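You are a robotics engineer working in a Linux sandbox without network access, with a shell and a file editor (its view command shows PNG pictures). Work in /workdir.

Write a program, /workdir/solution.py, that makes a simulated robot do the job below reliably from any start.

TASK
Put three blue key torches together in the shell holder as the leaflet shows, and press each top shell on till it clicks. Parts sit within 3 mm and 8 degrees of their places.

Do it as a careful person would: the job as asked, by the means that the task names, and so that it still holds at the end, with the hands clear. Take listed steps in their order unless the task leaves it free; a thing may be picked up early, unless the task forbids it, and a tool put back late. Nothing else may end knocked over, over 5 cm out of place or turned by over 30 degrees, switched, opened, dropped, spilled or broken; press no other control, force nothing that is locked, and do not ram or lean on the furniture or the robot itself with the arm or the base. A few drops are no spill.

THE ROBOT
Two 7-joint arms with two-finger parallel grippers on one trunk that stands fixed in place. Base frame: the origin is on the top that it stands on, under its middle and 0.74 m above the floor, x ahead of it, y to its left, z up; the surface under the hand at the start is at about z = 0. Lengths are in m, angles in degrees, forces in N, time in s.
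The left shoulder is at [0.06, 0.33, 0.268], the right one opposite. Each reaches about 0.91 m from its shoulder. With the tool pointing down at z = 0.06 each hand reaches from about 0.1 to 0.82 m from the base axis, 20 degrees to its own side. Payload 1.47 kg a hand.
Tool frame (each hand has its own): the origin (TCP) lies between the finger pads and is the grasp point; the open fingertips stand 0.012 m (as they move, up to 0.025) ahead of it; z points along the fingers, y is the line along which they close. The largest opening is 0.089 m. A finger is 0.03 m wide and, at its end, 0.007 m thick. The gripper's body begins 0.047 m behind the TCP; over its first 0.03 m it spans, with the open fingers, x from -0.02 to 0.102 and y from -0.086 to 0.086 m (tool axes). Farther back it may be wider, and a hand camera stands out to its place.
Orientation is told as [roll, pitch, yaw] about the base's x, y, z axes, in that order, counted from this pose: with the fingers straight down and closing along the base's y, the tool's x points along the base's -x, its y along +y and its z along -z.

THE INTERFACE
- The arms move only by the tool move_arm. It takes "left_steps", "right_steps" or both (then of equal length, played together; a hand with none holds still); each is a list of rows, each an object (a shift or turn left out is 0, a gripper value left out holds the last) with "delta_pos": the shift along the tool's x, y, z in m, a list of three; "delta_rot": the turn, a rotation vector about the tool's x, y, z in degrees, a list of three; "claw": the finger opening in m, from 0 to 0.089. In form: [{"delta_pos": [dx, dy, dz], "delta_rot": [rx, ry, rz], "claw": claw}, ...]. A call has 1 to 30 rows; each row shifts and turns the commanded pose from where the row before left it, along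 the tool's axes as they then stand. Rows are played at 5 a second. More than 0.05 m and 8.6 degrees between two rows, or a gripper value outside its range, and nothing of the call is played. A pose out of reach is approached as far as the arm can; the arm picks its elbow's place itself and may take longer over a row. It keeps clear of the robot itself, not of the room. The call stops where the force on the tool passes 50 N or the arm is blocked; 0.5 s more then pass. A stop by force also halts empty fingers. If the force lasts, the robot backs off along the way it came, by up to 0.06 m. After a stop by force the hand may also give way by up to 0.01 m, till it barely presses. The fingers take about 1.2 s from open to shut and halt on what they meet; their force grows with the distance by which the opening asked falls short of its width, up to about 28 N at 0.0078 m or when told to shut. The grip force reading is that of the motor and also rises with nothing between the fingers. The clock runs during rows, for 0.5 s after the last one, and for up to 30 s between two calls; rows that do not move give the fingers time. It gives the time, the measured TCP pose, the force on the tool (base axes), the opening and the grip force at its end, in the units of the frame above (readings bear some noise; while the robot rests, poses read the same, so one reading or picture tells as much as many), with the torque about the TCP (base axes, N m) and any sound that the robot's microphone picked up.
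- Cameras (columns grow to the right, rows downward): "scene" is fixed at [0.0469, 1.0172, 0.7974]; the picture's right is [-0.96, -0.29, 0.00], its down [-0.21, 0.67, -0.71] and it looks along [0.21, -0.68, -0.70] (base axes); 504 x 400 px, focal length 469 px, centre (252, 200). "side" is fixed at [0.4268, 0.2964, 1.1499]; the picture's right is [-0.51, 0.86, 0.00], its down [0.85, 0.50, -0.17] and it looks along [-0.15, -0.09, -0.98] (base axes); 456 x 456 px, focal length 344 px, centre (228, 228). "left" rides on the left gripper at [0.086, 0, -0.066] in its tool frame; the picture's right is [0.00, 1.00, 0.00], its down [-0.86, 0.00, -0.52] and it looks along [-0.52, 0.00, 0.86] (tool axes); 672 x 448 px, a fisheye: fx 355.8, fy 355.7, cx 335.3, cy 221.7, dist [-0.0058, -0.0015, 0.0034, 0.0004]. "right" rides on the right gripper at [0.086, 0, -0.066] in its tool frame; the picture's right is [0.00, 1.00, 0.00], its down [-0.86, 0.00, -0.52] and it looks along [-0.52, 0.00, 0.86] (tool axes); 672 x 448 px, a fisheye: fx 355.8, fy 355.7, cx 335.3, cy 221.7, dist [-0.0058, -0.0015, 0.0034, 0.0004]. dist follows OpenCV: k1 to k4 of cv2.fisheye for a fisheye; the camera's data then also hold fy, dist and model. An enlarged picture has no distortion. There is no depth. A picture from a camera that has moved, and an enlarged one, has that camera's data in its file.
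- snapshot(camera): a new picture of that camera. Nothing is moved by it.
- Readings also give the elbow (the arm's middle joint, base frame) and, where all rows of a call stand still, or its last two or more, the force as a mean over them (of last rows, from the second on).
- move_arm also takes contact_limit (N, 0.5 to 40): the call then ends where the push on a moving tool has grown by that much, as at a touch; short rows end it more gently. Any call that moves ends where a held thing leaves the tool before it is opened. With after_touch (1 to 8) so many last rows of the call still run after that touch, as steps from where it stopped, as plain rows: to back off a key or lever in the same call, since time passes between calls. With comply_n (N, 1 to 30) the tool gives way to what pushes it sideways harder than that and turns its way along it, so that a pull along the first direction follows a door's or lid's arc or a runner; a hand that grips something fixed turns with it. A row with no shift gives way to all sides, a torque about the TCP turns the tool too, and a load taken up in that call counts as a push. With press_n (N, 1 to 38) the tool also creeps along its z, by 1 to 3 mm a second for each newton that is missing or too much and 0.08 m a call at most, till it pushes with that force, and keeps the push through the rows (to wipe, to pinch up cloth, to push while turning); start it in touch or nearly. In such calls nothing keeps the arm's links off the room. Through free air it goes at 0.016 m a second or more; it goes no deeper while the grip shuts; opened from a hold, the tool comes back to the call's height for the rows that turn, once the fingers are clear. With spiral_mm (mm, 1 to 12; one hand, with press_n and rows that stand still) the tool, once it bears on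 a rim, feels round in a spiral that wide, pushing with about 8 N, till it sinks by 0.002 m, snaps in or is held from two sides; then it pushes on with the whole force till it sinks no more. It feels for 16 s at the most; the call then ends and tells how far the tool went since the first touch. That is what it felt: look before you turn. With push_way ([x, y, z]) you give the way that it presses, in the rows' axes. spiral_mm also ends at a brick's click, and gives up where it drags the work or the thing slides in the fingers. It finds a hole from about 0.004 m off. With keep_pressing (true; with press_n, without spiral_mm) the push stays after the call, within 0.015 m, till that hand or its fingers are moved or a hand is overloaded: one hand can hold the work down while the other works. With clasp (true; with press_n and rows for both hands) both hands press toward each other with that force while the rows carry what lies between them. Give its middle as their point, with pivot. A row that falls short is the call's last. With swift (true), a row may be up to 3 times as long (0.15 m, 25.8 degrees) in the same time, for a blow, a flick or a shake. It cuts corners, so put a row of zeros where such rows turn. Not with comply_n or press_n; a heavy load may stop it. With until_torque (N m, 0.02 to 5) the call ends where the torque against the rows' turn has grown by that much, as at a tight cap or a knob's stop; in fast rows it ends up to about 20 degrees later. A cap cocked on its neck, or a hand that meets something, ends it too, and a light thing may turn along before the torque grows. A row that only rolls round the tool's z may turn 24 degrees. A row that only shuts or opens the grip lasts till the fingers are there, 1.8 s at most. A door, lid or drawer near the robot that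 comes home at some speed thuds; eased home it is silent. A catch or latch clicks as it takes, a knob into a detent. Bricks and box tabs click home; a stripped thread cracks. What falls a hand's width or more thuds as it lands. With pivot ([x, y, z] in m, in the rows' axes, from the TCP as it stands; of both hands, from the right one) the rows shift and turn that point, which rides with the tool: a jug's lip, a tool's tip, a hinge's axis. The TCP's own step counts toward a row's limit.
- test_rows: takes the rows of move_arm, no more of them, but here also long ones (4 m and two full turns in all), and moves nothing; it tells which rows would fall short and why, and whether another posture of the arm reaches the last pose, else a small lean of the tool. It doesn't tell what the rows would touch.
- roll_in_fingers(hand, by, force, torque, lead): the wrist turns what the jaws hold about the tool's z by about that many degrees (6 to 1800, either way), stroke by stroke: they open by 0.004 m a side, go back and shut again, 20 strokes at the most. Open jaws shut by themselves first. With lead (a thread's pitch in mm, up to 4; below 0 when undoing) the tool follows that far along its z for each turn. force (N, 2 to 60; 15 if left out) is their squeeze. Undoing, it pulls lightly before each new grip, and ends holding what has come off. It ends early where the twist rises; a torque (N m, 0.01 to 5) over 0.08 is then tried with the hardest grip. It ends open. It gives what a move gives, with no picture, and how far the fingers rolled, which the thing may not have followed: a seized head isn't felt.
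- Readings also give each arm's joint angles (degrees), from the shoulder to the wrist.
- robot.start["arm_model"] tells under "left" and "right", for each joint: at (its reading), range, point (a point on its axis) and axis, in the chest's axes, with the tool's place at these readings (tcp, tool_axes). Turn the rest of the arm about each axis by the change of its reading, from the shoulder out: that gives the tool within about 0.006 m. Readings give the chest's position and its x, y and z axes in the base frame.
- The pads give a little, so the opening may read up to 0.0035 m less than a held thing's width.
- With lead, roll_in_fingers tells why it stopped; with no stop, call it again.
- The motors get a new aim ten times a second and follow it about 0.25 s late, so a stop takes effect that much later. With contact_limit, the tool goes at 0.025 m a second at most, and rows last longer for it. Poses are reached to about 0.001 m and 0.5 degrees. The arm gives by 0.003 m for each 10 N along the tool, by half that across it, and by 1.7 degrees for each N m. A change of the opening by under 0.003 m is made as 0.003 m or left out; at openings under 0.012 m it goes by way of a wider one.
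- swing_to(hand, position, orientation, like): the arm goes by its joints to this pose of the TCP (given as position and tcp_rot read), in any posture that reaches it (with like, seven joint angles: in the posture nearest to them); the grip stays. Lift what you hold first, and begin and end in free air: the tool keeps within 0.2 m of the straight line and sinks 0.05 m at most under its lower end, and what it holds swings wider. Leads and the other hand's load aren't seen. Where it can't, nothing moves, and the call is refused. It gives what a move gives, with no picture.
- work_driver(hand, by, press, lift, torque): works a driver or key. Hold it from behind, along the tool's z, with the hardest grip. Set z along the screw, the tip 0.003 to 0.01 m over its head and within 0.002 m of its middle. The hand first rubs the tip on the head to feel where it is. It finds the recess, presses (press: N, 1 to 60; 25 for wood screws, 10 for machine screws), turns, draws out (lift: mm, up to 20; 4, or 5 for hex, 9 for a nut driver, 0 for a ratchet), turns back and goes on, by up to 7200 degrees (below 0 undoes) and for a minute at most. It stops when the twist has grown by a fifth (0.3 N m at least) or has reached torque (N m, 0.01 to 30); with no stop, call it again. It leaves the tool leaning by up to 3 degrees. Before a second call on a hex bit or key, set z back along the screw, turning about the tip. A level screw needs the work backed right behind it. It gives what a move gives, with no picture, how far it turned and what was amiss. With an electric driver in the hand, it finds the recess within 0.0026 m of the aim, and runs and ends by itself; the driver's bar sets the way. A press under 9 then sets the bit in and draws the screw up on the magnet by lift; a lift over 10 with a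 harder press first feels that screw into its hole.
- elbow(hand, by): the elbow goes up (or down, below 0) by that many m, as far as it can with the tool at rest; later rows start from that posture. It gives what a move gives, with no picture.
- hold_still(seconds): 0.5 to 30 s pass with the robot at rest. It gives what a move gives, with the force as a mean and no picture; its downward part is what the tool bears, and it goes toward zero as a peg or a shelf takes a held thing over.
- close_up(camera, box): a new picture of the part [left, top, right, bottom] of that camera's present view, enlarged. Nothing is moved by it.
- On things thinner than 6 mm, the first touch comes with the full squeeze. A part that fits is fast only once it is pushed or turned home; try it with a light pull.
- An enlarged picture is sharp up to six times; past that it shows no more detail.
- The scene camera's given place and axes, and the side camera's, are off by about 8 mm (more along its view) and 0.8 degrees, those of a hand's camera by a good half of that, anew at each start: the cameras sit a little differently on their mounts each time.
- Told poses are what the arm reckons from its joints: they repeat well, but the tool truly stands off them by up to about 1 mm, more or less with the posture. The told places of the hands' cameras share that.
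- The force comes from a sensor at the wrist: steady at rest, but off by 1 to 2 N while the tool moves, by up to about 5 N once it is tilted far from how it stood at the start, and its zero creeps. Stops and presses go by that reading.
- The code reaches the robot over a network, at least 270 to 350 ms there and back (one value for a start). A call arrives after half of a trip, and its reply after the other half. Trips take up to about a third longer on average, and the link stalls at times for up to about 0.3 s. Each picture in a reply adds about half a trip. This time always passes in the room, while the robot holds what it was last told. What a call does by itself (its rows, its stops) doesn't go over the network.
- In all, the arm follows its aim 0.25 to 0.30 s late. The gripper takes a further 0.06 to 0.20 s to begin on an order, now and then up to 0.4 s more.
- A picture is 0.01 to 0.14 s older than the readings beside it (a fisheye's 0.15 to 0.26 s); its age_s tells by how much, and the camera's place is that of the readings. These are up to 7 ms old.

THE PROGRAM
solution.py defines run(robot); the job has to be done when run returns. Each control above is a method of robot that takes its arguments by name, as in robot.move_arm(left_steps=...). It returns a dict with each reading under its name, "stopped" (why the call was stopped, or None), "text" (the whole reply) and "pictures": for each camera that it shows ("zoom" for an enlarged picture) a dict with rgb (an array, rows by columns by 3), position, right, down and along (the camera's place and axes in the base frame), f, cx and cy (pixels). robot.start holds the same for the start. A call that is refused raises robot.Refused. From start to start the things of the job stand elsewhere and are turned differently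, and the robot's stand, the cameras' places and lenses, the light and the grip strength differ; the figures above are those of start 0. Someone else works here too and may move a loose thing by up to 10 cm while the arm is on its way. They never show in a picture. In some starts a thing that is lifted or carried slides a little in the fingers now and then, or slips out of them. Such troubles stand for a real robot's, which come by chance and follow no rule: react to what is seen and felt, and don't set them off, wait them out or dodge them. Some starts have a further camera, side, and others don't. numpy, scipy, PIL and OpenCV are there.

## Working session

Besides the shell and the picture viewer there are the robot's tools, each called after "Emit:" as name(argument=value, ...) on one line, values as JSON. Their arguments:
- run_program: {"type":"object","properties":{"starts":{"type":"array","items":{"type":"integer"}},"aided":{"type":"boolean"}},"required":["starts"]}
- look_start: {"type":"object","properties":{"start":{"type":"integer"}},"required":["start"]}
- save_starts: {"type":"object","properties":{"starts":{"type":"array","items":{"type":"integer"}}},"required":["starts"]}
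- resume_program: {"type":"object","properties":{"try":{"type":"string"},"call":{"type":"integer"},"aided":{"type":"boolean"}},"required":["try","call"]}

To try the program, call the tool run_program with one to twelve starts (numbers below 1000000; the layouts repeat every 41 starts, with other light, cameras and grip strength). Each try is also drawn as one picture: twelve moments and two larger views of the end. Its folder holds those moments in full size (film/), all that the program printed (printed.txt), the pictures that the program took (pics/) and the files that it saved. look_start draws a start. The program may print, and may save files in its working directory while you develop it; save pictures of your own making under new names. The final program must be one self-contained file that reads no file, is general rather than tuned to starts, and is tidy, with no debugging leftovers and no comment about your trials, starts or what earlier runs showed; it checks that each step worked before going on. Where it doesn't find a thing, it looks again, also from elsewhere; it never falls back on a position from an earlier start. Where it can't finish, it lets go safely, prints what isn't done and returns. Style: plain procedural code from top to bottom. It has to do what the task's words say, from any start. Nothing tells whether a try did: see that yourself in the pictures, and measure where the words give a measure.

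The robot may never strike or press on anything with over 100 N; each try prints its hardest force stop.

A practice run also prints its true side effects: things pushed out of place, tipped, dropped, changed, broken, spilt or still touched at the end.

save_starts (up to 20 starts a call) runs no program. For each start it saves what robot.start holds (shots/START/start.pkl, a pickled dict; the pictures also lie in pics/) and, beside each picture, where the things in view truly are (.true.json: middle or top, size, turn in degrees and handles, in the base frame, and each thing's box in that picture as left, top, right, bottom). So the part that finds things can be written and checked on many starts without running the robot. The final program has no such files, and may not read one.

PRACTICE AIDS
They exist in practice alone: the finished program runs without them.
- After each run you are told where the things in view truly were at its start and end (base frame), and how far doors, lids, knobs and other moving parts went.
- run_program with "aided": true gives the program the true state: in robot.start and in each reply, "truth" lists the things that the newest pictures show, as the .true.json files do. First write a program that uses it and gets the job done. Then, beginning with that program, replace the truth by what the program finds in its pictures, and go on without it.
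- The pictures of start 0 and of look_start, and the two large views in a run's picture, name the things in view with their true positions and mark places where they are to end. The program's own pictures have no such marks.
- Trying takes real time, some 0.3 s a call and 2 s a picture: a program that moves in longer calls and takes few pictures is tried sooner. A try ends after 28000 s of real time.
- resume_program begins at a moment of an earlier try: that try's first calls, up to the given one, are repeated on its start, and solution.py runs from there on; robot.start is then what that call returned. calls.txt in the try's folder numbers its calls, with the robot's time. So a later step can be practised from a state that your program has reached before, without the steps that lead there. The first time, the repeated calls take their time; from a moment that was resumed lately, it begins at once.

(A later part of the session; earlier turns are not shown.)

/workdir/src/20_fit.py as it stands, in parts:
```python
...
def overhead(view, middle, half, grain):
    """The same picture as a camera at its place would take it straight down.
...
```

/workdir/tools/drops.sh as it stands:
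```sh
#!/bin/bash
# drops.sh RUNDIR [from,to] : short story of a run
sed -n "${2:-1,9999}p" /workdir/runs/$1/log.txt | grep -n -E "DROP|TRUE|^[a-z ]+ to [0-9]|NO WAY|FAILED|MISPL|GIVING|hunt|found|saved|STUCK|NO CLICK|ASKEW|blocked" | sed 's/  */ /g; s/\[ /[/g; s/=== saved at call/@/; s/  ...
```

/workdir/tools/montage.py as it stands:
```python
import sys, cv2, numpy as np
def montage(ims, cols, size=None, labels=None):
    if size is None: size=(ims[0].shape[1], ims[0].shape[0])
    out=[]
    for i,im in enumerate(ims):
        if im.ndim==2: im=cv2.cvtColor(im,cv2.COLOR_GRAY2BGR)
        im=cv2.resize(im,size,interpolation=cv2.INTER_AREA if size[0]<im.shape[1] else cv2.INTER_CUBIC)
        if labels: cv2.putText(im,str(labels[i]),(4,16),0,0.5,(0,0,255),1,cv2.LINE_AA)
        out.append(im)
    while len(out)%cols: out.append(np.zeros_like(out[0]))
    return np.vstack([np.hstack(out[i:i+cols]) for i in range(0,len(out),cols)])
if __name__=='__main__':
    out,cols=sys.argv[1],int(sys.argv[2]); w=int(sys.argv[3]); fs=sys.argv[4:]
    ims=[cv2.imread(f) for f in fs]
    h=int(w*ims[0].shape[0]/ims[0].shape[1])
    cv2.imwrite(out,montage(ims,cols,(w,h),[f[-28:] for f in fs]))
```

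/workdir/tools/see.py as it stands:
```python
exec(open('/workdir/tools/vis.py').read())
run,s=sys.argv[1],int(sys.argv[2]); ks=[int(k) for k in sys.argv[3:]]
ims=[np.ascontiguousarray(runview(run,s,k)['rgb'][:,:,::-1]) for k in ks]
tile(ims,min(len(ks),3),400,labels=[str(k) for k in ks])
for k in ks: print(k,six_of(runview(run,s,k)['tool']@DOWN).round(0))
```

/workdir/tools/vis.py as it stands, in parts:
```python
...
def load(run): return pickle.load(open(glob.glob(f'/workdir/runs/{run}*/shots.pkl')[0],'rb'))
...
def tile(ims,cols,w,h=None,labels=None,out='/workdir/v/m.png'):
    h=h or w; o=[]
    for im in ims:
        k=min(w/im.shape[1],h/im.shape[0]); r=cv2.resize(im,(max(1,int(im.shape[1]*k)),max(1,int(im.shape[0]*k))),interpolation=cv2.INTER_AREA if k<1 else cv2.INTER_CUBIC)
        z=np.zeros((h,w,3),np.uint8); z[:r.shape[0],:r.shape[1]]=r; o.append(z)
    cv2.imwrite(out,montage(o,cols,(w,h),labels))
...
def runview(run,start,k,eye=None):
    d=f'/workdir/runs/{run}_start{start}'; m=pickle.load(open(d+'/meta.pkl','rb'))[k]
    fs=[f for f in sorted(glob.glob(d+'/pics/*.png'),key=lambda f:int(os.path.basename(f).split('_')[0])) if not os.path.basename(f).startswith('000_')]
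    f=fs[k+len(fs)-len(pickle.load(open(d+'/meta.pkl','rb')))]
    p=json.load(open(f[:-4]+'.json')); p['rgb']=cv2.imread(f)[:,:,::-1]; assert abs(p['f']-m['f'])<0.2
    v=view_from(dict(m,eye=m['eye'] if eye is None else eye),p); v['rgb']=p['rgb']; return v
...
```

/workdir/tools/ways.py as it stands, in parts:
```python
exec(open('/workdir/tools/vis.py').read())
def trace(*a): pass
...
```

Emit:
run_program(starts=[83,86,89,92,95], aided=true)

```text
start 83: the program ran to its end; ended at 1691 s after 766 calls; force stops 0; side effects: none; picture: runs/077_start83/film.png
truly, at the start (base frame, m): bottom shell middle [0.57, 0.243, 0.01], turned -179.0 degrees; cell module middle [0.586, 0.348, 0.009], turned 164.0 degrees; lamp reflector middle [0.225, -0.356, 0.012], turned 50.0 degrees; large button middle [0.249, 0.14, 0.004], turned -79.0 degrees; swivel ring middle [0.135, -0.018, 0.013], turned 20.0 degrees; bottom shell middle [0.325, 0.305, 0.01], turned 173.0 degrees; cell module middle [0.187, 0.431, 0.009], turned 103.0 degrees; lamp reflector middle [0.524, -0.305, 0.012], turned -77.0 degrees; large button middle [0.271, 0.381, 0.004], turned -78.0 degrees; swivel ring middle [0.154, -0.071, 0.013], turned 20.0 degrees; bottom shell middle [0.509, 0.43, 0.01], turned 51.0 degrees; cell module middle [0.398, 0.415, 0.009], turned -126.0 degrees; lamp reflector middle [0.334, -0.092, 0.012], turned 130.0 degrees; large button middle [0.311, 0.41, 0.004], turned 121.0 degrees; swivel ring middle [0.174, -0.123, 0.013], turned 20.0 degrees; top shell middle [0.448, -0.113, 0.008], turned -12.0 degrees
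truly, at the end (base frame, m): bottom shell middle [0.384, 0.153, 0.018], turned 1.0 degrees; lamp reflector middle [0.415, 0.151, 0.024], turned 1.0 degrees; swivel ring middle [0.323, 0.15, 0.024], turned 1.0 degrees; bottom shell middle [0.384, 0.073, 0.018], turned 1.0 degrees; cell module middle [0.377, 0.067, 0.024], turned 1.0 degrees; lamp reflector middle [0.415, 0.07, 0.024], turned 1.0 degrees; large button middle [0.392, 0.166, 0.024], turned -38.0 degrees; swivel ring middle [0.323, 0.07, 0.024], turned 2.0 degrees; bottom shell middle [0.385, -0.008, 0.018], turned 1.0 degrees; cell module middle [0.376, 0.147, 0.024], turned 1.0 degrees; lamp reflector middle [0.416, -0.01, 0.024], turned 1.0 degrees; large button middle [0.392, 0.086, 0.024], turned -39.0 degrees; swivel ring middle [0.324, -0.011, 0.024], turned 1.0 degrees; top shell middle [0.385, -0.008, 0.032], turned 1.0 degrees; top shell middle [0.384, 0.073, 0.032], turned 1.0 degrees; top shell middle [0.384, 0.153, 0.032], turned 1.0 degrees

start 86: the program ran to its end; ended at 2346 s after 980 calls; force stops 0; side effects: none; picture: runs/077_start86/film.png
truly, at the start (base frame, m): bottom shell middle [0.427, 0.195, 0.01], turned 102.0 degrees; cell module middle [0.273, 0.563, 0.009], turned 128.0 degrees; lamp reflector middle [0.202, 0.225, 0.011], turned 165.0 degrees; large button middle [0.196, 0.277, 0.004], turned 32.0 degrees; swivel ring middle [0.113, -0.07, 0.013], turned -2.0 degrees; bottom shell middle [0.335, 0.408, 0.01], turned 23.0 degrees; cell module middle [0.051, 0.438, 0.009], turned 116.0 degrees; lamp reflector middle [0.275, -0.087, 0.012], turned -145.0 degrees; large button middle [0.174, 0.322, 0.004], turned -17.0 degrees; swivel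 ring middle [0.111, -0.126, 0.013], turned -2.0 degrees; bottom shell middle [0.402, 0.599, 0.01], turned 46.0 degrees; cell module middle [0.193, 0.507, 0.009], turned 41.0 degrees; lamp reflector middle [0.086, 0.061, 0.012], turned -9.0 degrees; large button middle [0.357, 0.334, 0.004], turned 19.0 degrees; swivel ring middle [0.109, -0.182, 0.013], turned -2.0 degrees; top shell middle [0.434, 0.019, 0.008], turned -93.0 degrees
truly, at the end (base frame, m): bottom shell middle [0.334, 0.203, 0.018], turned 0.0 degrees; cell module middle [0.325, 0.198, 0.024], turned 0.0 degrees; lamp reflector middle [0.365, 0.04, 0.024], turned 0.0 degrees; large button middle [0.341, 0.216, 0.024], turned -39.0 degrees; swivel ring middle [0.274, 0.043, 0.024], turned 0.0 degrees; bottom shell middle [0.335, 0.124, 0.018], turned -1.0 degrees; lamp reflector middle [0.365, 0.12, 0.024], turned -1.0 degrees; large button middle [0.343, 0.137, 0.024], turned -40.0 degrees; swivel ring middle [0.275, 0.123, 0.024], turned 1.0 degrees; bottom shell middle [0.335, 0.044, 0.018], turned -1.0 degrees; cell module middle [0.327, 0.039, 0.024], turned -1.0 degrees; lamp reflector middle [0.364, 0.2, 0.024], turned 0.0 degrees; swivel ring middle [0.272, 0.202, 0.024], turned -1.0 degrees; top shell middle [0.334, 0.203, 0.032], turned 0.0 degrees; top shell middle [0.335, 0.044, 0.032], turned -1.0 degrees; top shell middle [0.335, 0.124, 0.032], turned -1.0 degrees

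start 89: the program ran to its end; ended at 1640 s after 764 calls; force stops 0; side effects: none; picture: runs/077_start89/film.png
truly, at the start (base frame, m): bottom shell middle [0.331, 0.254, 0.01], turned -5.0 degrees; cell module middle [0.551, 0.402, 0.009], turned -45.0 degrees; lamp reflector middle [0.369, -0.145, 0.012], turned 27.0 degrees; large button middle [0.259, 0.306, 0.004], turned 39.0 degrees; swivel ring middle [0.262, -0.133, 0.013], turned -4.0 degrees; bottom shell middle [0.278, 0.401, 0.01], turned 93.0 degrees; cell module middle [0.48, 0.229, 0.009], turned -119.0 degrees; lamp reflector middle [0.131, -0.195, 0.011], turned -148.0 degrees; large button middle [0.417, 0.267, 0.004], turned 12.0 degrees; swivel ring middle [0.257, -0.189, 0.013], turned -4.0 degrees; bottom shell middle [0.462, 0.482, 0.01], turned 92.0 degrees; cell module middle [0.466, 0.341, 0.009], turned -85.0 degrees; lamp reflector middle [0.305, -0.09, 0.012], turned 30.0 degrees; large button middle [0.342, 0.334, 0.004], turned -85.0 degrees; swivel ring middle [0.253, -0.245, 0.013], turned -4.0 degrees; top shell middle [0.145, 0.09, 0.008], turned 67.0 degrees
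truly, at the end (base frame, m): bottom shell middle [0.384, -0.006, 0.018], turned 0.0 degrees; cell module middle [0.376, 0.067, 0.024], turned 1.0 degrees; lamp reflector middle [0.414, 0.15, 0.024], turned 2.0 degrees; large button middle [0.391, 0.166, 0.024], turned -38.0 degrees; swivel ring middle [0.323, 0.151, 0.024], turned 0.0 degrees; bottom shell middle [0.384, 0.154, 0.018], turned 0.0 degrees; cell module middle [0.376, 0.148, 0.024], turned 2.0 degrees; lamp reflector middle [0.414, 0.07, 0.024], turned 0.0 degrees; large button middle [0.392, 0.086, 0.024], turned -39.0 degrees; swivel ring middle [0.324, -0.008, 0.024], turned 1.0 degrees; bottom shell middle [0.384, 0.073, 0.018], turned 1.0 degrees; cell module middle [0.377, -0.012, 0.024], turned 0.0 degrees; lamp reflector middle [0.414, -0.01, 0.024], turned -1.0 degrees; large button middle [0.392, 0.006, 0.024], turned -38.0 degrees; swivel ring middle [0.324, 0.069, 0.024], turned 2.0 degrees; top shell middle [0.384, 0.154, 0.032], turned 0.0 degrees

start 92: the program ran to its end; ended at 4849 s after 3100 calls; force stops 0; side effects: none; picture: runs/077_start92/film.png
truly, at the start (base frame, m): bottom shell middle [0.194, 0.268, 0.01], turned -34.0 degrees; cell module middle [0.18, 0.001, 0.009], turned -136.0 degrees; lamp reflector middle [0.247, -0.063, 0.012], turned -136.0 degrees; large button middle [0.255, -0.021, 0.004], turned 63.0 degrees; swivel ring middle [0.275, -0.231, 0.013], turned 4.0 degrees; bottom shell middle [0.507, 0.254, 0.01], turned -23.0 degrees; cell module middle [0.304, 0.169, 0.009], turned -96.0 degrees; lamp reflector middle [0.126, -0.253, 0.012], turned -9.0 degrees; large button middle [0.201, 0.092, 0.004], turned 145.0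 degrees; swivel ring middle [0.278, -0.286, 0.013], turned 4.0 degrees; bottom shell middle [0.399, 0.161, 0.01], turned 97.0 degrees; cell module middle [0.497, 0.117, 0.009], turned 48.0 degrees; lamp reflector middle [0.485, -0.104, 0.012], turned -53.0 degrees; large button middle [0.255, 0.411, 0.004], turned -44.0 degrees; swivel ring middle [0.282, -0.342, 0.013], turned 4.0 degrees; top shell middle [0.07, -0.15, 0.008], turned 24.0 degrees
truly, at the end (base frame, m): bottom shell middle [0.385, 0.053, 0.018], turned 0.0 degrees; cell module middle [0.377, -0.112, 0.024], turned 0.0 degrees; lamp reflector middle [0.416, -0.031, 0.024], turned 2.0 degrees; large button middle [0.25, -0.011, 0.004], turned 180.0 degrees; swivel ring middle [0.324, -0.109, 0.024], turned 1.0 degrees; bottom shell middle [0.385, -0.028, 0.018], turned 1.0 degrees; cell module middle [0.397, -0.003, 0.017], turned -44.0 degrees; lamp reflector middle [0.126, -0.253, 0.012], turned -9.0 degrees; large button middle [0.393, -0.094, 0.024], turned -37.0 degrees; swivel ring middle [0.229, -0.132, 0.003], turned 1.0 degrees; bottom shell middle [0.385, -0.107, 0.018], turned 1.0 degrees; cell module middle [0.377, -0.034, 0.024], turned 2.0 degrees; lamp reflector middle [0.415, -0.11, 0.024], turned 1.0 degrees; large button middle [0.255, 0.411, 0.004], turned -44.0 degrees; swivel ring middle [0.282, -0.342, 0.013], turned 4.0 degrees; top shell middle [0.07, -0.15, 0.008], turned 24.0 degrees
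Not done: torch 2 lacks its button, swivel ring, top shell.
Not done: torch 3 lacks its cell module, reflector, button, swivel ring, top shell.

start 95: the program ran to its end; ended at 4320 s after 1638 calls; force stops 5, the hardest at 67 N; side effects: ch red tipped; ch red was pushed out of place; ch yellow was pushed out of place; picture: runs/077_start95/film.png
truly, at the start (base frame, m): bottom shell middle [0.433, 0.399, 0.01], turned 65.0 degrees; cell module middle [0.494, 0.174, 0.009], turned -179.0 degrees; lamp reflector middle [0.203, 0.169, 0.012], turned -169.0 degrees; large button middle [0.3, 0.357, 0.004], turned 31.0 degrees; swivel ring middle [0.268, -0.029, 0.013], turned 0.0 degrees; bottom shell middle [0.259, 0.275, 0.01], turned -109.0 degrees; cell module middle [0.224, 0.406, 0.009], turned -108.0 degrees; lamp reflector middle [0.056, 0.06, 0.012], turned 10.0 degrees; large button middle [0.193, 0.048, 0.004], turned -114.0 degrees; swivel ring middle [0.268, -0.085, 0.013], turned 0.0 degrees; bottom shell middle [0.397, 0.581, 0.01], turned 100.0 degrees; cell module middle [0.589, 0.433, 0.009], turned 73.0 degrees; lamp reflector middle [0.234, 0.175, 0.012], turned -38.0 degrees; large button middle [0.167, 0.27, 0.004], turned 172.0 degrees; swivel ring middle [0.268, -0.141, 0.013], turned 0.0 degrees; top shell middle [0.22, -0.254, 0.008], turned 157.0 degrees
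truly, at the end (base frame, m): bottom shell middle [0.385, 0.092, 0.018], turned 0.0 degrees; cell module middle [0.377, 0.247, 0.024], turned 1.0 degrees; lamp reflector middle [0.416, 0.089, 0.024], turned 1.0 degrees; swivel ring middle [0.378, 0.099, 0.03], turned -13.0 degrees; bottom shell middle [0.384, 0.252, 0.018], turned 0.0 degrees; cell module middle [0.376, 0.167, 0.024], turned 0.0 degrees; lamp reflector middle [0.415, 0.249, 0.024], turned 1.0 degrees; swivel ring middle [0.324, 0.171, 0.024], turned 0.0 degrees; bottom shell middle [0.384, 0.173, 0.018], turned 0.0 degrees; cell module middle [0.377, 0.087, 0.024], turned 1.0 degrees; lamp reflector middle [0.415, 0.17, 0.024], turned 0.0 degrees; swivel ring middle [0.324, 0.091, 0.024], turned 1.0 degrees; top shell middle [0.22, -0.254, 0.008], turned 157.0 degrees; top shell middle [0.438, -0.175, 0.008], turned -82.0 degrees; top shell middle [0.575, -0.164, 0.008], turned 118.0 degrees; parts rest middle [0.292, -0.085, 0.009], turned -90.0 degrees
DEV TIME LIMIT
```

```bash
cd /workdir; tools/drops.sh 077_start92 | grep -v "^[0-9]*: found.*0.[0-9]*$" | sed -n 1,75p | cut -c1-150
```

```text
57: found top shell [291.28 -462.1 -15.97 -0.2 0.28 102.94] 102.94 0.73 58:@ 86
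59:bottom shell to 0 right price 0.0 
64: FORCED DROP bottom shell [434.1 17.8 79.8]
74:hunt bottom shell [395.45 46.68 18. ] 20 [(0.6), (0.6), (0.16), (0.16)] [396.31 41. 13.11 6.36 -35.97 -171.5 ]
75: TRUE [([194.0, 268.0, 10.0], -34.0, 0), ([507.0, 254.0, 10.0], -23.0, 0), ([395.0, 41.0, 22.0], -174.0, 24)] 76:@ 106
77:bottom shell to 0 right price 4.13 relay 86:@ 122
87:bottom shell to 0 right price 0.0  101:@ 142
103:bottom shell to 1 left price 2.0  119:@ 175
120:bottom shell to 2 left price 1.21 relay 129:@ 191
130:bottom shell to 2 right price 1.0  145:@ 218
146:cell module to 0 right price 0.0 
151: FORCED DROP cell module [409.5 -94.7 84.4]
157: TRUE [([180.0, 1.0, 9.0], -136.0, 0), ([398.0, -1.0, 17.0], -49.0, 0), ([497.0, 117.0, 9.0], 48.0, 0)] 158:@ 233
159:cell module to 0 right price 0.0  174:@ 253
176:cell module to 1 left price 1.31  193:@ 278
194:NO WAY cell module
197:NO WAY cell module
201:NO WAY cell module
205:NO WAY cell module
209:reflector to 0 left price 0.0 
214: FORCED DROP reflector [265.2 -43.5 84.9]
220: TRUE [([229.0, 5.0, 12.0], 119.0, 17), ([126.0, -253.0, 12.0], -9.0, 17), ([485.0, -104.0, 12.0], -53.0, 14)] 221:@ 308
222:reflector to 0 left price 0.0  238:@ 328
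239:reflector to 1 left price 0.0 
250: STUCK
257: STUCK
264: STUCK
271: STUCK
278: STUCK
285: STUCK
286: GIVING UP THIS GRIP 294:@ 399
295:reflector to 1 left price 0.0 
306: STUCK
313: STUCK
320: STUCK
327: STUCK
334: STUCK
341: STUCK
342: GIVING UP THIS GRIP 350:@ 470
351:reflector to 1 left price 0.0 
362: STUCK 374:@ 499
375:button to 0 left price 0.0 
380: FORCED DROP button [286.7 -51.3 75.7]
386: TRUE [([203.0, 37.0, 4.0], 145.0, 180), ([201.0, 92.0, 4.0], 145.0, 0), ([255.0, 411.0, 4.0], -44.0, 0)] 387:@ 516
388:button to 0 left price 0.0  406:@ 540
407:button to 1 left price 0.0 
418: STUCK
425: STUCK
432: STUCK
439: STUCK
446: STUCK
453: STUCK
454: GIVING UP THIS GRIP 463:@ 612
464:button to 1 left price 0.0 
475: STUCK
482: STUCK
489: STUCK
496: STUCK
503: STUCK
510: STUCK
511: GIVING UP THIS GRIP 520:@ 684
521:button to 1 left price 0.0 
532: STUCK
539: STUCK
546: STUCK
553: STUCK
560: STUCK
567: STUCK
568: GIVING UP THIS GRIP 577:@ 756
578:button to 1 left price 0.0 
589: STUCK
596: STUCK
603: STUCK
610: STUCK
617: STUCK
```

```bash
cd /workdir; sed -n 152,208p runs/077_start92/log.txt | sed 's/  */ /g; s/\[ /[/g' | grep -v "lower\|opened" | cut -c1-170; sed -n 240,252p runs/077_start92/log.txt | sed 's/  */ /g; s/\[ /[/g' | cut -c1-170
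```

```text
 FELL SHORT right [411.5 31.61 84.62 328.36 -0.11 -0.02] [44.5, 4.7, -10.5, 137.9, 1.2, 37.5, -139.9] ((20.13038216564145), (7.067479971130366)) dropped
 LOST cell module [415.84 -93.54 48.82 0.03 -0.06 -7.19] 6.4 time: 520.4 st axes: [[1.0, 0.0, 0.0], [0.0, 1.0, 0.0], [0.0, 0.0, 1.0]]
[62] [63] identify pale [392.47 7.45] [('cell', (0.72)), ('cell', (0.36)), ('cell', (0.26)), ('cell', (0.33)), ('cell', (0.28)), ('cell', (0.27)), ('cell', (0.34)), ('cel
 found cell module [398.47 -0.03 7.19 0.24 -0.03 -49.61] -49.61 0.72
 TRUE [([180.0, 1.0, 9.0], -136.0, 0), ([398.0, -1.0, 17.0], -49.0, 0), ([497.0, 117.0, 9.0], 48.0, 0)]
=== saved at call 233 cpu 85.11
cell module to 0 right price 0.0 
[64] look cell module right [180.14 1.11 -0.63 -0.27 -0.17 -135.78] moved [-2.08 -0.48 0.24 -0.25 -0.17 -0.15] [0.82, 0.81, 0.81, 0.53]
 gripped 0.1 14.0 [0.05 -0.04 0.08] [0.06 0.35 0. ]
[65] held [0.23 -0.5 -0.28 -0.77 0.87 -0.37] 0.72 gap 14.0
 grip off 0 -0.48 1.43
[66] nest 0 [0.6 0.55 0.24 0.08 -0.17 -0.5 ] 0.7
 left cell module -1.19 spare 0 nudge (0, 0)
[67] nest 0 [0.06 1.05 0.13 0.13 -0.18 -0.96] 0.7
 check bottom shell [0.06 1.06 0.13 0.18 -0.18 -0.96] 0.7 
 check cell module [0.9 0.06 -1.13 0.08 -0.19 0.23] 0.85 
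=== saved at call 253 cpu 89.82
 asked left [486.91 -26.74 35.11 74.58 -0.15 -0.03] 13.9 25.9 1.31 every row is in reach
cell module to 1 left price 1.31 
[68] look cell module left [496.48 116.68 -0.79 0.25 -0.28 47.59] moved [-0.75 1.56 -0.24 0.26 -0.32 -0.24] [0.85, 0.85, 0.85, 0.44]
 gripped 0.27 14.0 [-0.55 -0.22 -0.07] [0.1 -0.3 0.27]
[69] held [0.41 -0.32 -0.1 -0.83 0.82 0.33] 0.87 gap 14.0
 grip off 0 -0.71 1.2
[70] nest 1 [0.76 -1.09 -0.02 -0.49 -0.28 0.95] 0.72
 left cell module 4.31 spare 0 nudge (0, 0)
 >> stopped in row 5 (left hand): it sank and bears again, or is held from two sides; the commanded pose is now the measured one ['stopped in row 5 (left hand): it sank a
 SPIRAL [-1.1 1.28 -0.59] [-1.1 0.91 5.22] ["left joints allow a turn about the tool's z of: [50.0, -340.0]", 'the left tool went since the first touch: [-0.0015, 0.0018,
[71] nest 1 [-0.89 0.17 0.3 -0.06 -0.2 1.25] 0.7
 check bottom shell [-0.88 0.2 0.28 0.05 -0.2 1.25] 0.7 
 check cell module [0.29 0.23 -0.94 0.25 -0.05 1.97] 0.89 
=== saved at call 278 cpu 94.6
NO WAY cell module
[72] [73] identify pale [389.79 -9.43] [('cell', (0.71)), ('cell', (0.19)), ('cell', (0.16)), ('cell', (0.23)), ('cell', (0.17)), ('cell', (0.16)), ('cell', (0.32)), ('ce
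 found cell module [398.49 -2.91 7.05 0.14 -0.56 -49.08] -49.08 0.71
NO WAY cell module
[74] [75] identify pale [424.1 63.75] [('cell', (0.28)), ('cell', (0.23)), ('cell', (0.2)), ('cell', (0.24)), ('cell', (0.23)), ('cell', (0.21)), ('cell', (0.5)), ('cell'
[76] identify pale [389.86 -8.78] [('cell', (0.73)), ('cell', (0.15)), ('cell', (0.15)), ('cell', (0.23)), ('cell', (0.19)), ('cell', (0.18)), ('cell', (0.32)), ('cell', 
 found cell module [397.37 -2.38 6.86 0.12 -0.39 -49.26] -49.26 0.73
NO WAY cell module
[77] [78] identify pale [423.35 63.9 ] [('cell', (0.27)), ('cell', (0.23)), ('cell', (0.16)), ('cell', (0.24)), ('cell', (0.24)), ('cell', (0.19)), ('cell', (0.42)), ('ce
[79] identify pale [388.79 -8.51] [('cell', (0.72)), ('cell', (0.42)), ('cell', (0.17)), ('cell', (0.17)), ('cell', (0.16)), ('cell', (0.13)), ('cell', (0.31)), ('cell', 
 found cell module [397.41 -2.12 6.91 0.15 -0.4 -49.26] -49.26 0.72
NO WAY cell module
[80] [81] identify pale [422.91 64.58] [('cell', (0.27)), ('cell', (0.23)), ('cell', (0.2)), ('cell', (0.23)), ('cell', (0.23)), ('cell', (0.21)), ('cell', (0.39)), ('cel
[82] identify pale [389.89 -9.08] [('cell', (0.71)), ('cell', (0.28)), ('cell', (0.13)), ('cell', (0.24)), ('cell', (0.18)), ('cell', (0.17)), ('cell', (0.32)), ('cell', 
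 found cell module [397.25 -2.43 6.73 0.19 -0.37 -49.25] -49.25 0.71
[90] look reflector left [228.45 5.51 10.49 14.19 -8.78 118.27] moved [0.6 0.34 -0.21 -0.2 -0.18 0.06] [0.79, 0.79, 0.79, 0.2]
 lower 5 [0.05 -0.53 4.67] [-0.13 0.06 -0.11] [-0.5 0.1 -0.2] 39.5
 lower 0 [-0.05 -0.63 0.27] [0.37 -0.24 0.28] [-0.5 -0.2 -0.4] 39.5
 gripped 0.27 27.2 [-0.55 -0.25 -0.35] [-0.05 -0.33 -0.03]
[91] held [0.1 -0.02 0.08 1.28 0.14 0.47] 0.84 gap 27.2
 grip off 1.43 -0.26 0.84
[92] nest 1 [-0.89 0.31 -0.2 -0.04 -0.13 1.16] 0.7
 lower 9.5 [0.03 -0.07 9.4 ] [0.26 0.12 -0.12] [-0.4 -0.1 -0.4] 27.2
 lower -3 [1.03 -0.57 3.7 ] [0.15 0.02 -0.22] [-0.6 0. 0.6] 27.2
 left reflector 3.7 spare 1.43 nudge (0, 0)
 STUCK
[93] held [-0.02 0.03 0.06 1.07 -0.02 -0. ] 0.84 gap 27.2
 grip off 1.49 -0.24 0.83
```

```bash
cd /workdir; python tools/see.py 077 92 63 71 73 92 93 96; tools/drops.sh 077_start95 | grep -v "^[0-9]*: found.*0.[0-9]*$" | awk '!/STUCK/' | sed -n 2,60p | cut -c1-150
```

```text
63 [ 379. -118.  180.   39.   12. -142.]
71 [381. -32. 101.  -0.  -0.   6.]
73 [355. 278. 331. -30.   2. 168.]
92 [425. -30.  86.  -0.   0.  -0.]
93 [424. -31.  86.  -0.   0.  -0.]
96 [425. -30.  87.   0.  -0.  -0.]
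60:bottom shell to 0 left price 0.0  74:@ 105
75:bottom shell to 1 left price 0.0 
83: FORCED DROP bottom shell [371.3 173.1 69.8]
88: TRUE [([385.0, 93.0, 18.0], 1.0, 0), ([259.0, 275.0, 10.0], -109.0, 0), ([388.0, 188.0, 18.0], 69.0, 0)] 89:@ 123
90:bottom shell to 1 left price 3.03  105:@ 146
107:bottom shell to 2 right price 5.27  122:@ 171
124:cell module to 0 right price 0.91 
129: FORCED DROP cell module [351.2 85.7 84.8]
140:hunt cell module [374.58 86.45 18. ] 20 [(0.6), (0.47), (0.27), (0.25), (0.28)] [369.05 95.84 25.9 84.04 22.97 1.92]
141: TRUE [([372.0, 88.0, 27.0], 16.0, 85), ([224.0, 406.0, 9.0], -108.0, 0), ([589.0, 433.0, 9.0], 73.0, 0)] 142:@ 193
143:cell module to 0 right price 19.29 relay 152:@ 209
153:cell module to 0 left price 1.7 relay 162:@ 228
163:cell module to 0 left price 0.0  178:@ 248
179:cell module to 1 left price 2.23 relay 188:@ 264
189:cell module to 1 left price 0.0  204:@ 285
205:cell module to 2 left price 6.49 relay 215:@ 306
216:cell module to 2 left price 0.0  218:@ 308
219:cell module to 2 left price 0.0 
230: TRUE [([390.0, -6.0, 9.0], 13.0, 90), ([376.0, 167.0, 24.0], 0.0, 0), ([377.0, 86.0, 24.0], 1.0, 0)] 231:@ 322
232:cell module to 2 left price 6.92 relay 241:@ 338
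242:cell module to 2 left price 0.0 
247: TRUE [([390.0, -89.0, 9.0], 26.0, 0), ([376.0, 167.0, 24.0], 0.0, 0), ([377.0, 86.0, 24.0], 1.0, 0)] 248:@ 345
249:cell module to 2 left price 0.0  265:@ 366
266:reflector to 0 left price 0.0 
271: FORCED DROP reflector [395.9 117.4 85.6]
277: TRUE [([365.0, 126.0, 19.0], -75.0, 90), ([56.0, 60.0, 12.0], 10.0, 25), ([234.0, 175.0, 12.0], -38.0, 30)] 278:@ 381
279:reflector to 0 left price 2.49 relay 289:@ 399
290:reflector to 0 left price 0.0  292:@ 401
293:reflector to 0 left price 0.0  309:@ 421
310:reflector to 1 left price 0.01 relay 319:@ 436
320:reflector to 1 left price 0.0  336:@ 456
338:reflector to 2 left price 3.47 relay 347:@ 472
348:reflector to 2 left price 0.0  365:@ 494
366:button to 0 left price 0.0  383:@ 515
384:button to 1 left price 0.0 
389: FORCED DROP button [383. 195.3 77.1]
395: TRUE [([393.0, 105.0, 24.0], -37.0, 0), ([346.0, 129.0, 12.0], -62.0, 0), ([167.0, 270.0, 4.0], 172.0, 0)] 396:@ 531
397:button to 1 left price 5.21 relay 406:@ 547
407:button to 1 left price 0.0  409:@ 549
410:button to 1 left price 0.0  427:@ 570
428:button to 2 right price 1.7 relay 439:@ 593
441:button to 2 right price 1.41  459:@ 619
460:swivel ring to 0 right price 0.0 
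468: FORCED DROP swivel ring [328.3 90.4 74. ]
477:hunt swivel ring [375.13 90.25 18. ] 45 [(0.35), (0.33), (0.22), (0.22), (0.05)] [370.27 92.45 34.94 -22. -10.97 -101.25]
483:hunt swivel ring [375.13 90.25 18. ] 45 [(0.47), (0.19), (0.42), (0.32), (0.04)] [379.75 98.01 31.72 -18.5 0.88 -13.65]
484:[133] [134] [135] hunt swivel ring [375.1 170.25 18. ] 45 [] False
490:hunt swivel ring [375.1 170.25 18. ] 45 [(0.38), (0.34), (0.34), (0.38), (0.25)] [367.65 171.26 24.24 -35.31 84.25 108.97]
496:hunt swivel ring [292.83 -30.4 18. ] 45 [(0.33), (0.44), (0.43), (0.43), (0.13)] [259.7 -77.61 15.2 -0.7 -0.3 105.69]
502:hunt swivel ring [292.83 -30.4 18. ] 45 [(0.33), (0.43), (0.07), (0.44), (0.39)] [259.7 -77.61 15.2 -0.7 -0.3 105.69]
511:[157] [158] [159] [160] [161] [162] [163] [164] TRUE [([378.0, 99.0, 30.0], -12.0, 23), ([268.0, -85.0, 13.0], 0.0, 0), ([268.0, -141.0, 512:@ 715
513:swivel ring to 0 right price 0.0 
535: MISPLACED button 536:@ 741
537:NO WAY button
564:hunt button [394.9 101.59 18. ] 20 [(0.24), (0.34)] [395.31 101.02 26.85 -109.52 26.39 90.71]
570:hunt button [394.9 101.59 18. ] 20 [(0.6), (0.24), (0.48), (0.44), (0.32)] [393.31 105.82 21.74 13.51 0.13 -40.32]
571:NO WAY button
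601:hunt button [394.34 101.06 18. ] 20 [(0.65), (0.44)] [393.46 105.48 21.77 13.68 0.18 -40.33]
602:NO WAY button
```

View /workdir/v/m.png

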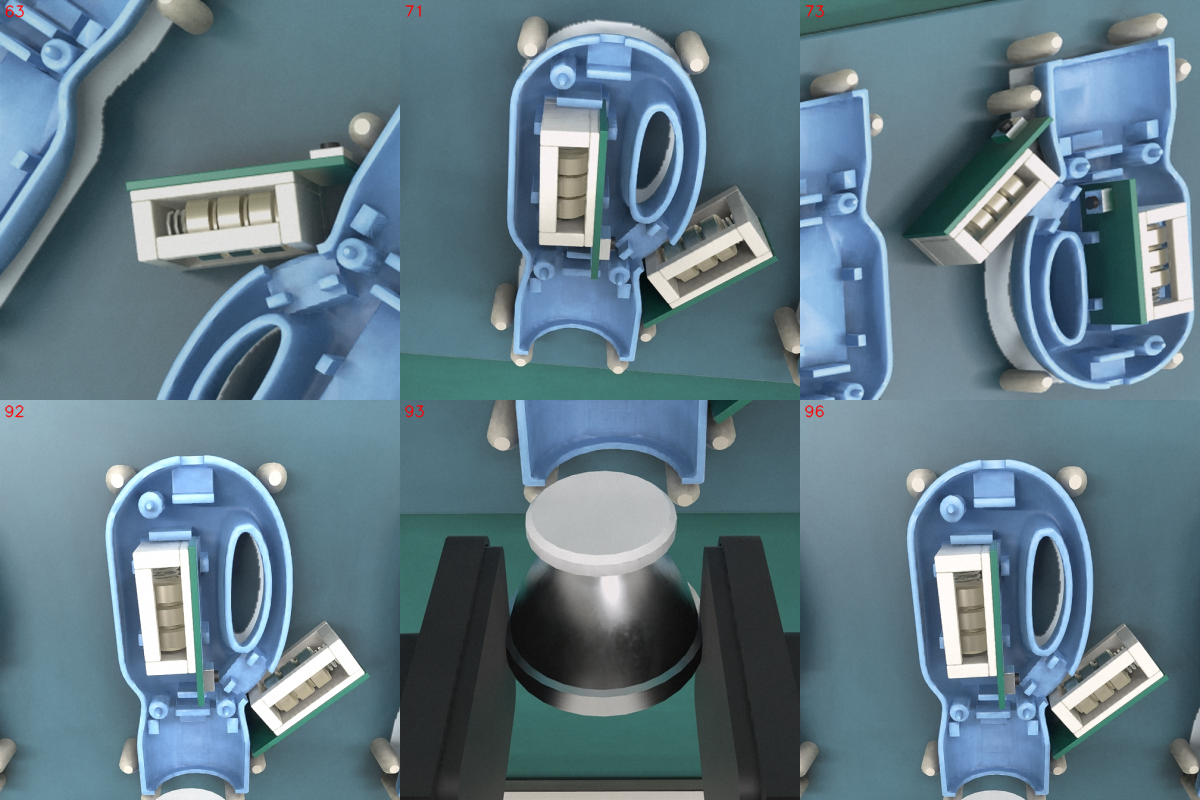

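```bash
cd /workdir; grep -n ">>\|SHORT\|REFUSED\|ROLL" runs/077_start95/log.txt | sed 's/  */ /g; s/\[ /[/g' | grep -v "dropped\|left the tool" | cut -c1-220 | head -30; python - <<'E'
import json,glob
for f in glob.glob('/workdir/shots/13/pics/*.true.json'):
    j=json.load(open(f))
    for t in (j if isinstance(j,list) else j.get('things',j)):
        if not any(k in t['name'] for k in ('shell','cell','refl','button','swivel')): print(f[-20:],t['name'],t.get('centre'),t.get('size'))
E
```

```text
429: >> None ['right hand out of reach, approached as far as the arm can: row 7 (row 7: joint 1 at its end (1 is at the shoulder); short by 0.021 m and 1.0 degrees)']
626: >> stopped in row 16 (right hand): the force on the tool passed its limit at 57 N (the readings are from after the stop); the commanded pose is now the measured one []
640:[317] >> stopped in row 4 (right hand): the force on the tool passed its limit at 67 N (the readings are from after the stop); the commanded pose is now the measured one []
641: FELL SHORT right [319.48 -29.09 98.69 179.56 0. 31. ] [-45.7, -0.7, 17.0, 144.8, 1.5, 13.2, 0.3] ((44.74094729509624), (8.45705986064163)) stopped in row 4 (right hand): the force on the tool passed its limit at 67 
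651: FELL SHORT right [405.16 -37.74 98.69 179.66 -0. 31. ] [-42.1, 9.5, 4.3, 138.3, 1.7, 1.0, -1.3] ((31.66694398295015), (0.9995153907479389)) fell short
666: >> stopped in row 8 (right hand): the force on the tool passed its limit at 50 N (the readings are from after the stop); the commanded pose is now the measured one []
667: FELL SHORT right [510.09 -42.72 109.24 100.49 0. 0. ] [-41.6, 15.0, -1.1, 117.4, 0.1, 47.8, 79.5] ((8.031050255141668), (0.28546899842317863)) stopped in row 8 (right hand): the force on the tool passed its limit at
668:[334] >> stopped in row 5 (right hand): the force on the tool passed its limit at 53 N (the readings are from after the stop); the commanded pose is now the measured one []
669: FELL SHORT right [508.24 -22.95 98.69 80.71 -0. 31. ] [-23.4, 16.8, -6.2, 115.0, -30.3, 52.0, 113.5] ((35.97126601898699), (6.219244170237869)) stopped in row 5 (right hand): the force on the tool passed its limit a
672:[337] >> stopped in row 4 (right hand): the force on the tool passed its limit at 62 N (the readings are from after the stop); the commanded pose is now the measured one []
673: FELL SHORT right [539.25 -20.44 98.69 81.86 -0. 31. ] [-21.9, 23.1, -7.3, 105.3, -24.2, 55.4, 103.8] ((40.839822930642974), (8.495711968846866)) stopped in row 4 (right hand): the force on the tool passed its limit 
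```

```bash
cd /workdir; sed -n '536,563p;603,642p' runs/077_start95/log.txt | sed 's/  */ /g; s/\[ /[/g' | grep -v "confirm" | cut -c1-140 | head -44; ls runs/077_start95/film; python - <<'E'
import cv2,glob
fs=sorted(glob.glob('/workdir/runs/077_start95/film/*'))
print(cv2.imread(fs[-1]).shape)
E
```

```text
=== saved at call 741 cpu 385.19
NO WAY button
[173] [174] identify pale [420.16 107.83] [('cell', (0.28)), ('cell', (0.2)), ('cell', (0.15)), ('refl', (0.26)), ('refl', (0.23)), ('refl',
[175] identify pale [368.33 112.58] [('cell', (0.22)), ('cell', (0.2)), ('cell', (0.19)), ('refl', (0.29)), ('refl', (0.26)), ('refl', (0.19
[176] identify pink [392.03 99.15] [('butt', (0.36)), ('butt', (0.32)), ('butt', (0.28)), ('butt', (0.59)), ('butt', (0.57)), ('butt', (0.52
[177] identify pink [359.33 104.62] [('butt', (0.29)), ('butt', (0.28)), ('butt', (0.21)), ('butt', (0.33)), ('butt', (0.33)), ('butt', (0.3
[178] identify pink [402.7 84.24] [('butt', (0.37)), ('butt', (0.31)), ('butt', (0.28)), ('butt', (0.57)), ('butt', (0.47)), ('butt', (0.45)
[179] [180] identify pale [345.48 263.73] [('cell', (0.24)), ('cell', (0.24)), ('cell', (0.23)), ('refl', (0.16)), ('refl', (0.15)), ('refl'
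[181] [182] identify pink [399.71 110.2 ] [('butt', (0.34)), ('butt', (0.24)), ('butt', (0.23)), ('butt', (0.31)), ('butt', (0.29)), ('butt'
[183] [184] [185] identify pink [389.36 112.11] [('butt', (0.33)), ('butt', (0.24)), ('butt', (0.24)), ('butt', (0.24)), ('butt', (0.23)), (
[186] identify pink [353.04 108.57] [('butt', (0.27)), ('butt', (0.24)), ('butt', (0.23)), ('butt', (0.23)), ('butt', (0.23)), ('butt', (0.2
[187] [188] [189] identify pale [239.23 -464.67] [('cell', (0.11)), ('cell', (0.1)), ('cell', (0.09)), ('refl', (0.17)), ('refl', (0.13)), (
[190] [191] [192] identify pink [388.18 109.65] [('butt', (0.31)), ('butt', (0.3)), ('butt', (0.23)), ('butt', (0.29)), ('butt', (0.21)), ('
[193] identify pink [353.4 112.41] [('butt', (0.25)), ('butt', (0.22)), ('butt', (0.22)), ('butt', (0.32)), ('butt', (0.29)), ('butt', (0.29
[194] [195] identify pale [421.92 265.89] [('cell', (0.26)), ('cell', (0.26)), ('cell', (0.2)), ('refl', (0.24)), ('refl', (0.23)), ('refl',
[196] identify pale [343.68 185.51] [('cell', (0.21)), ('cell', (0.21)), ('cell', (0.19)), ('refl', (0.19)), ('refl', (0.17)), ('refl', (0.1
[197] [198] [199] identify pink [392.04 101.14] [('butt', (0.32)), ('butt', (0.31)), ('butt', (0.28)), ('butt', (0.36)), ('butt', (0.35)), (
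[200] identify pink [358.5 106.14] [('butt', (0.26)), ('butt', (0.25)), ('butt', (0.24)), ('butt', (0.34)), ('butt', (0.25)), ('butt', (0.25
[201] [202] [203] identify pale [423.28 105.29] [('cell', (0.21)), ('cell', (0.21)), ('cell', (0.18)), ('refl', (0.24)), ('refl', (0.19)), (
[204] identify pink [387.93 100.88] [('butt', (0.42)), ('butt', (0.3)), ('butt', (0.21)), ('butt', (0.27)), ('butt', (0.23)), ('butt', (0.23
[205] [206] [207] identify pink [492.55 -599.91] [('butt', (0.43)), ('butt', (0.39)), ('butt', (0.28)), ('butt', (0.53)), ('butt', (0.38)), 
[208] [209] identify pink [396.49 110.73] [('butt', (0.31)), ('butt', (0.31)), ('butt', (0.27)), ('butt', (0.3)), ('butt', (0.27)), ('butt',
 unwind right None [98.5, -35.4, -62.9, 125.8, -15.6, 42.8, -29.1] [400. 20. 330. 230. 0. 35.]
[210] [211] identify pink [386.4 110.69] [('butt', (0.27)), ('butt', (0.26)), ('butt', (0.26)), ('butt', (0.24)), ('butt', (0.2)), ('butt', 
[212] identify pale [417.2 232.31] [('cell', (0.19)), ('cell', (0.19)), ('cell', (0.17)), ('refl', (0.26)), ('refl', (0.24)), ('refl', (0.21
[213] [214] identify pink [394.9 101.59] [('butt', (0.43)), ('butt', (0.37)), ('butt', (0.33)), ('butt', (0.34)), ('butt', (0.31)), ('butt',
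[266] [267] identify pale [422.05 106.38] [('cell', (0.24)), ('cell', (0.22)), ('cell', (0.16)), ('refl', (0.24)), ('refl', (0.23)), ('refl'
[268] identify pale [368.09 111.95] [('cell', (0.21)), ('cell', (0.17)), ('cell', (0.15)), ('refl', (0.25)), ('refl', (0.25)), ('refl', (0.2
[269] identify pink [391.58 97.51] [('butt', (0.38)), ('butt', (0.33)), ('butt', (0.3)), ('butt', (0.54)), ('butt', (0.41)), ('butt', (0.41)
[270] identify pink [359.29 104.02] [('butt', (0.31)), ('butt', (0.27)), ('butt', (0.24)), ('butt', (0.33)), ('butt', (0.33)), ('butt', (0.3
[271] identify pale [343.74 107.89] [('cell', (0.17)), ('cell', (0.17)), ('cell', (0.17)), ('refl', (0.18)), ('refl', (0.17)), ('refl', (0.1
[272] identify pink [410.92 87.79] [('butt', (0.37)), ('butt', (0.34)), ('butt', (0.33)), ('butt', (0.41)), ('butt', (0.4)), ('butt', (0.32)
[273] [274] identify pale [346.49 265.08] [('cell', (0.26)), ('cell', (0.25)), ('cell', (0.25)), ('refl', (0.16)), ('refl', (0.16)), ('refl'
[275] [276] identify pink [400.17 110.34] [('butt', (0.29)), ('butt', (0.28)), ('butt', (0.25)), ('butt', (0.33)), ('butt', (0.31)), ('butt'
[277] [278] [279] identify pink [389.43 112.24] [('butt', (0.29)), ('butt', (0.25)), ('butt', (0.24)), ('butt', (0.25)), ('butt', (0.23)), (
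[280] identify pink [354.07 112.21] [('butt', (0.26)), ('butt', (0.24)), ('butt', (0.23)), ('butt', (0.27)), ('butt', (0.27)), ('butt', (0.2
[281] [282] [283] identify pale [237.06 -462.81] [('cell', (0.14)), ('cell', (0.1)), ('cell', (0.1)), ('refl', (0.18)), ('refl', (0.11)), ('
[284] [285] [286] identify pink [388.71 110.48] [('butt', (0.32)), ('butt', (0.32)), ('butt', (0.23)), ('butt', (0.24)), ('butt', (0.23)), (
[287] identify pink [353.58 111.94] [('butt', (0.26)), ('butt', (0.21)), ('butt', (0.21)), ('butt', (0.29)), ('butt', (0.28)), ('butt', (0.1
[288] identify pink [419.3 165.64] [('butt', (0.36)), ('butt', (0.33)), ('butt', (0.3)), ('butt', (0.55)), ('butt', (0.48)), ('butt', (0.47)
[289] [290] identify pale [422.9 265.09] [('cell', (0.28)), ('cell', (0.27)), ('cell', (0.21)), ('refl', (0.24)), ('refl', (0.23)), ('refl',
[291] identify pale [343.07 184.86] [('cell', (0.21)), ('cell', (0.21)), ('cell', (0.19)), ('refl', (0.2)), ('refl', (0.17)), ('refl', (0.17
[292] [293] [294] identify pink [390.73 101.52] [('butt', (0.33)), ('butt', (0.32)), ('butt', (0.29)), ('butt', (0.33)), ('butt', (0.33)), (
[295] [296] [297] identify pink [386.46 99.96] [('butt', (0.4)), ('butt', (0.29)), ('butt', (0.23)), ('butt', (0.22)), ('butt', (0.22)), ('b
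00_0s.png
01_84s.png
02_185s.png
03_368s.png
04_703s.png
05_965s.png
06_1492s.png
07_2073s.png
08_2717s.png
09_3174s.png
10_3718s.png
11_4320s.png
(400, 640, 3)
```

```bash
cd /workdir; cat > /tmp/t.py <<'E'
exec(open('/workdir/tools/vis.py').read())
ims=[]
for k in (187,188,205,206):
    v=runview('077',95,k); print(k,v['pose'][:3,3],v['f'])
    if 'dist' in v:
      for z in (0,):
        t=overhead(v,np.array([400,-620,z],float),320,1.0)
        im=np.ascontiguousarray(np.clip(t['image']*1.2,0,255).astype(np.uint8)[:,:,::-1]); im[~t['shown']]=0
        for x in range(100,720,100): cv2.line(im,(x-80,0),(x-80,640),(0,255,255),1); cv2.putText(im,str(x),(x-78,12),0,0.4,(0,0,255),1)
        for y in range(-900,-300,100): cv2.line(im,(0,-300-y),(640,-300-y),(0,255,255),1); cv2.putText(im,str(y),(0,-302-y),0,0.4,(0,0,255),1)
        ims.append(im)
tile(ims,2,640)
E
python /tmp/t.py
```

```text
187 [ -3.57 693.34 411.69] 355.8
188 [ 414.7  -266.78  415.37] 355.8
205 [-216.55  611.19  412.19] 355.8
206 [ 441.93 -283.39  416.76] 355.8
```

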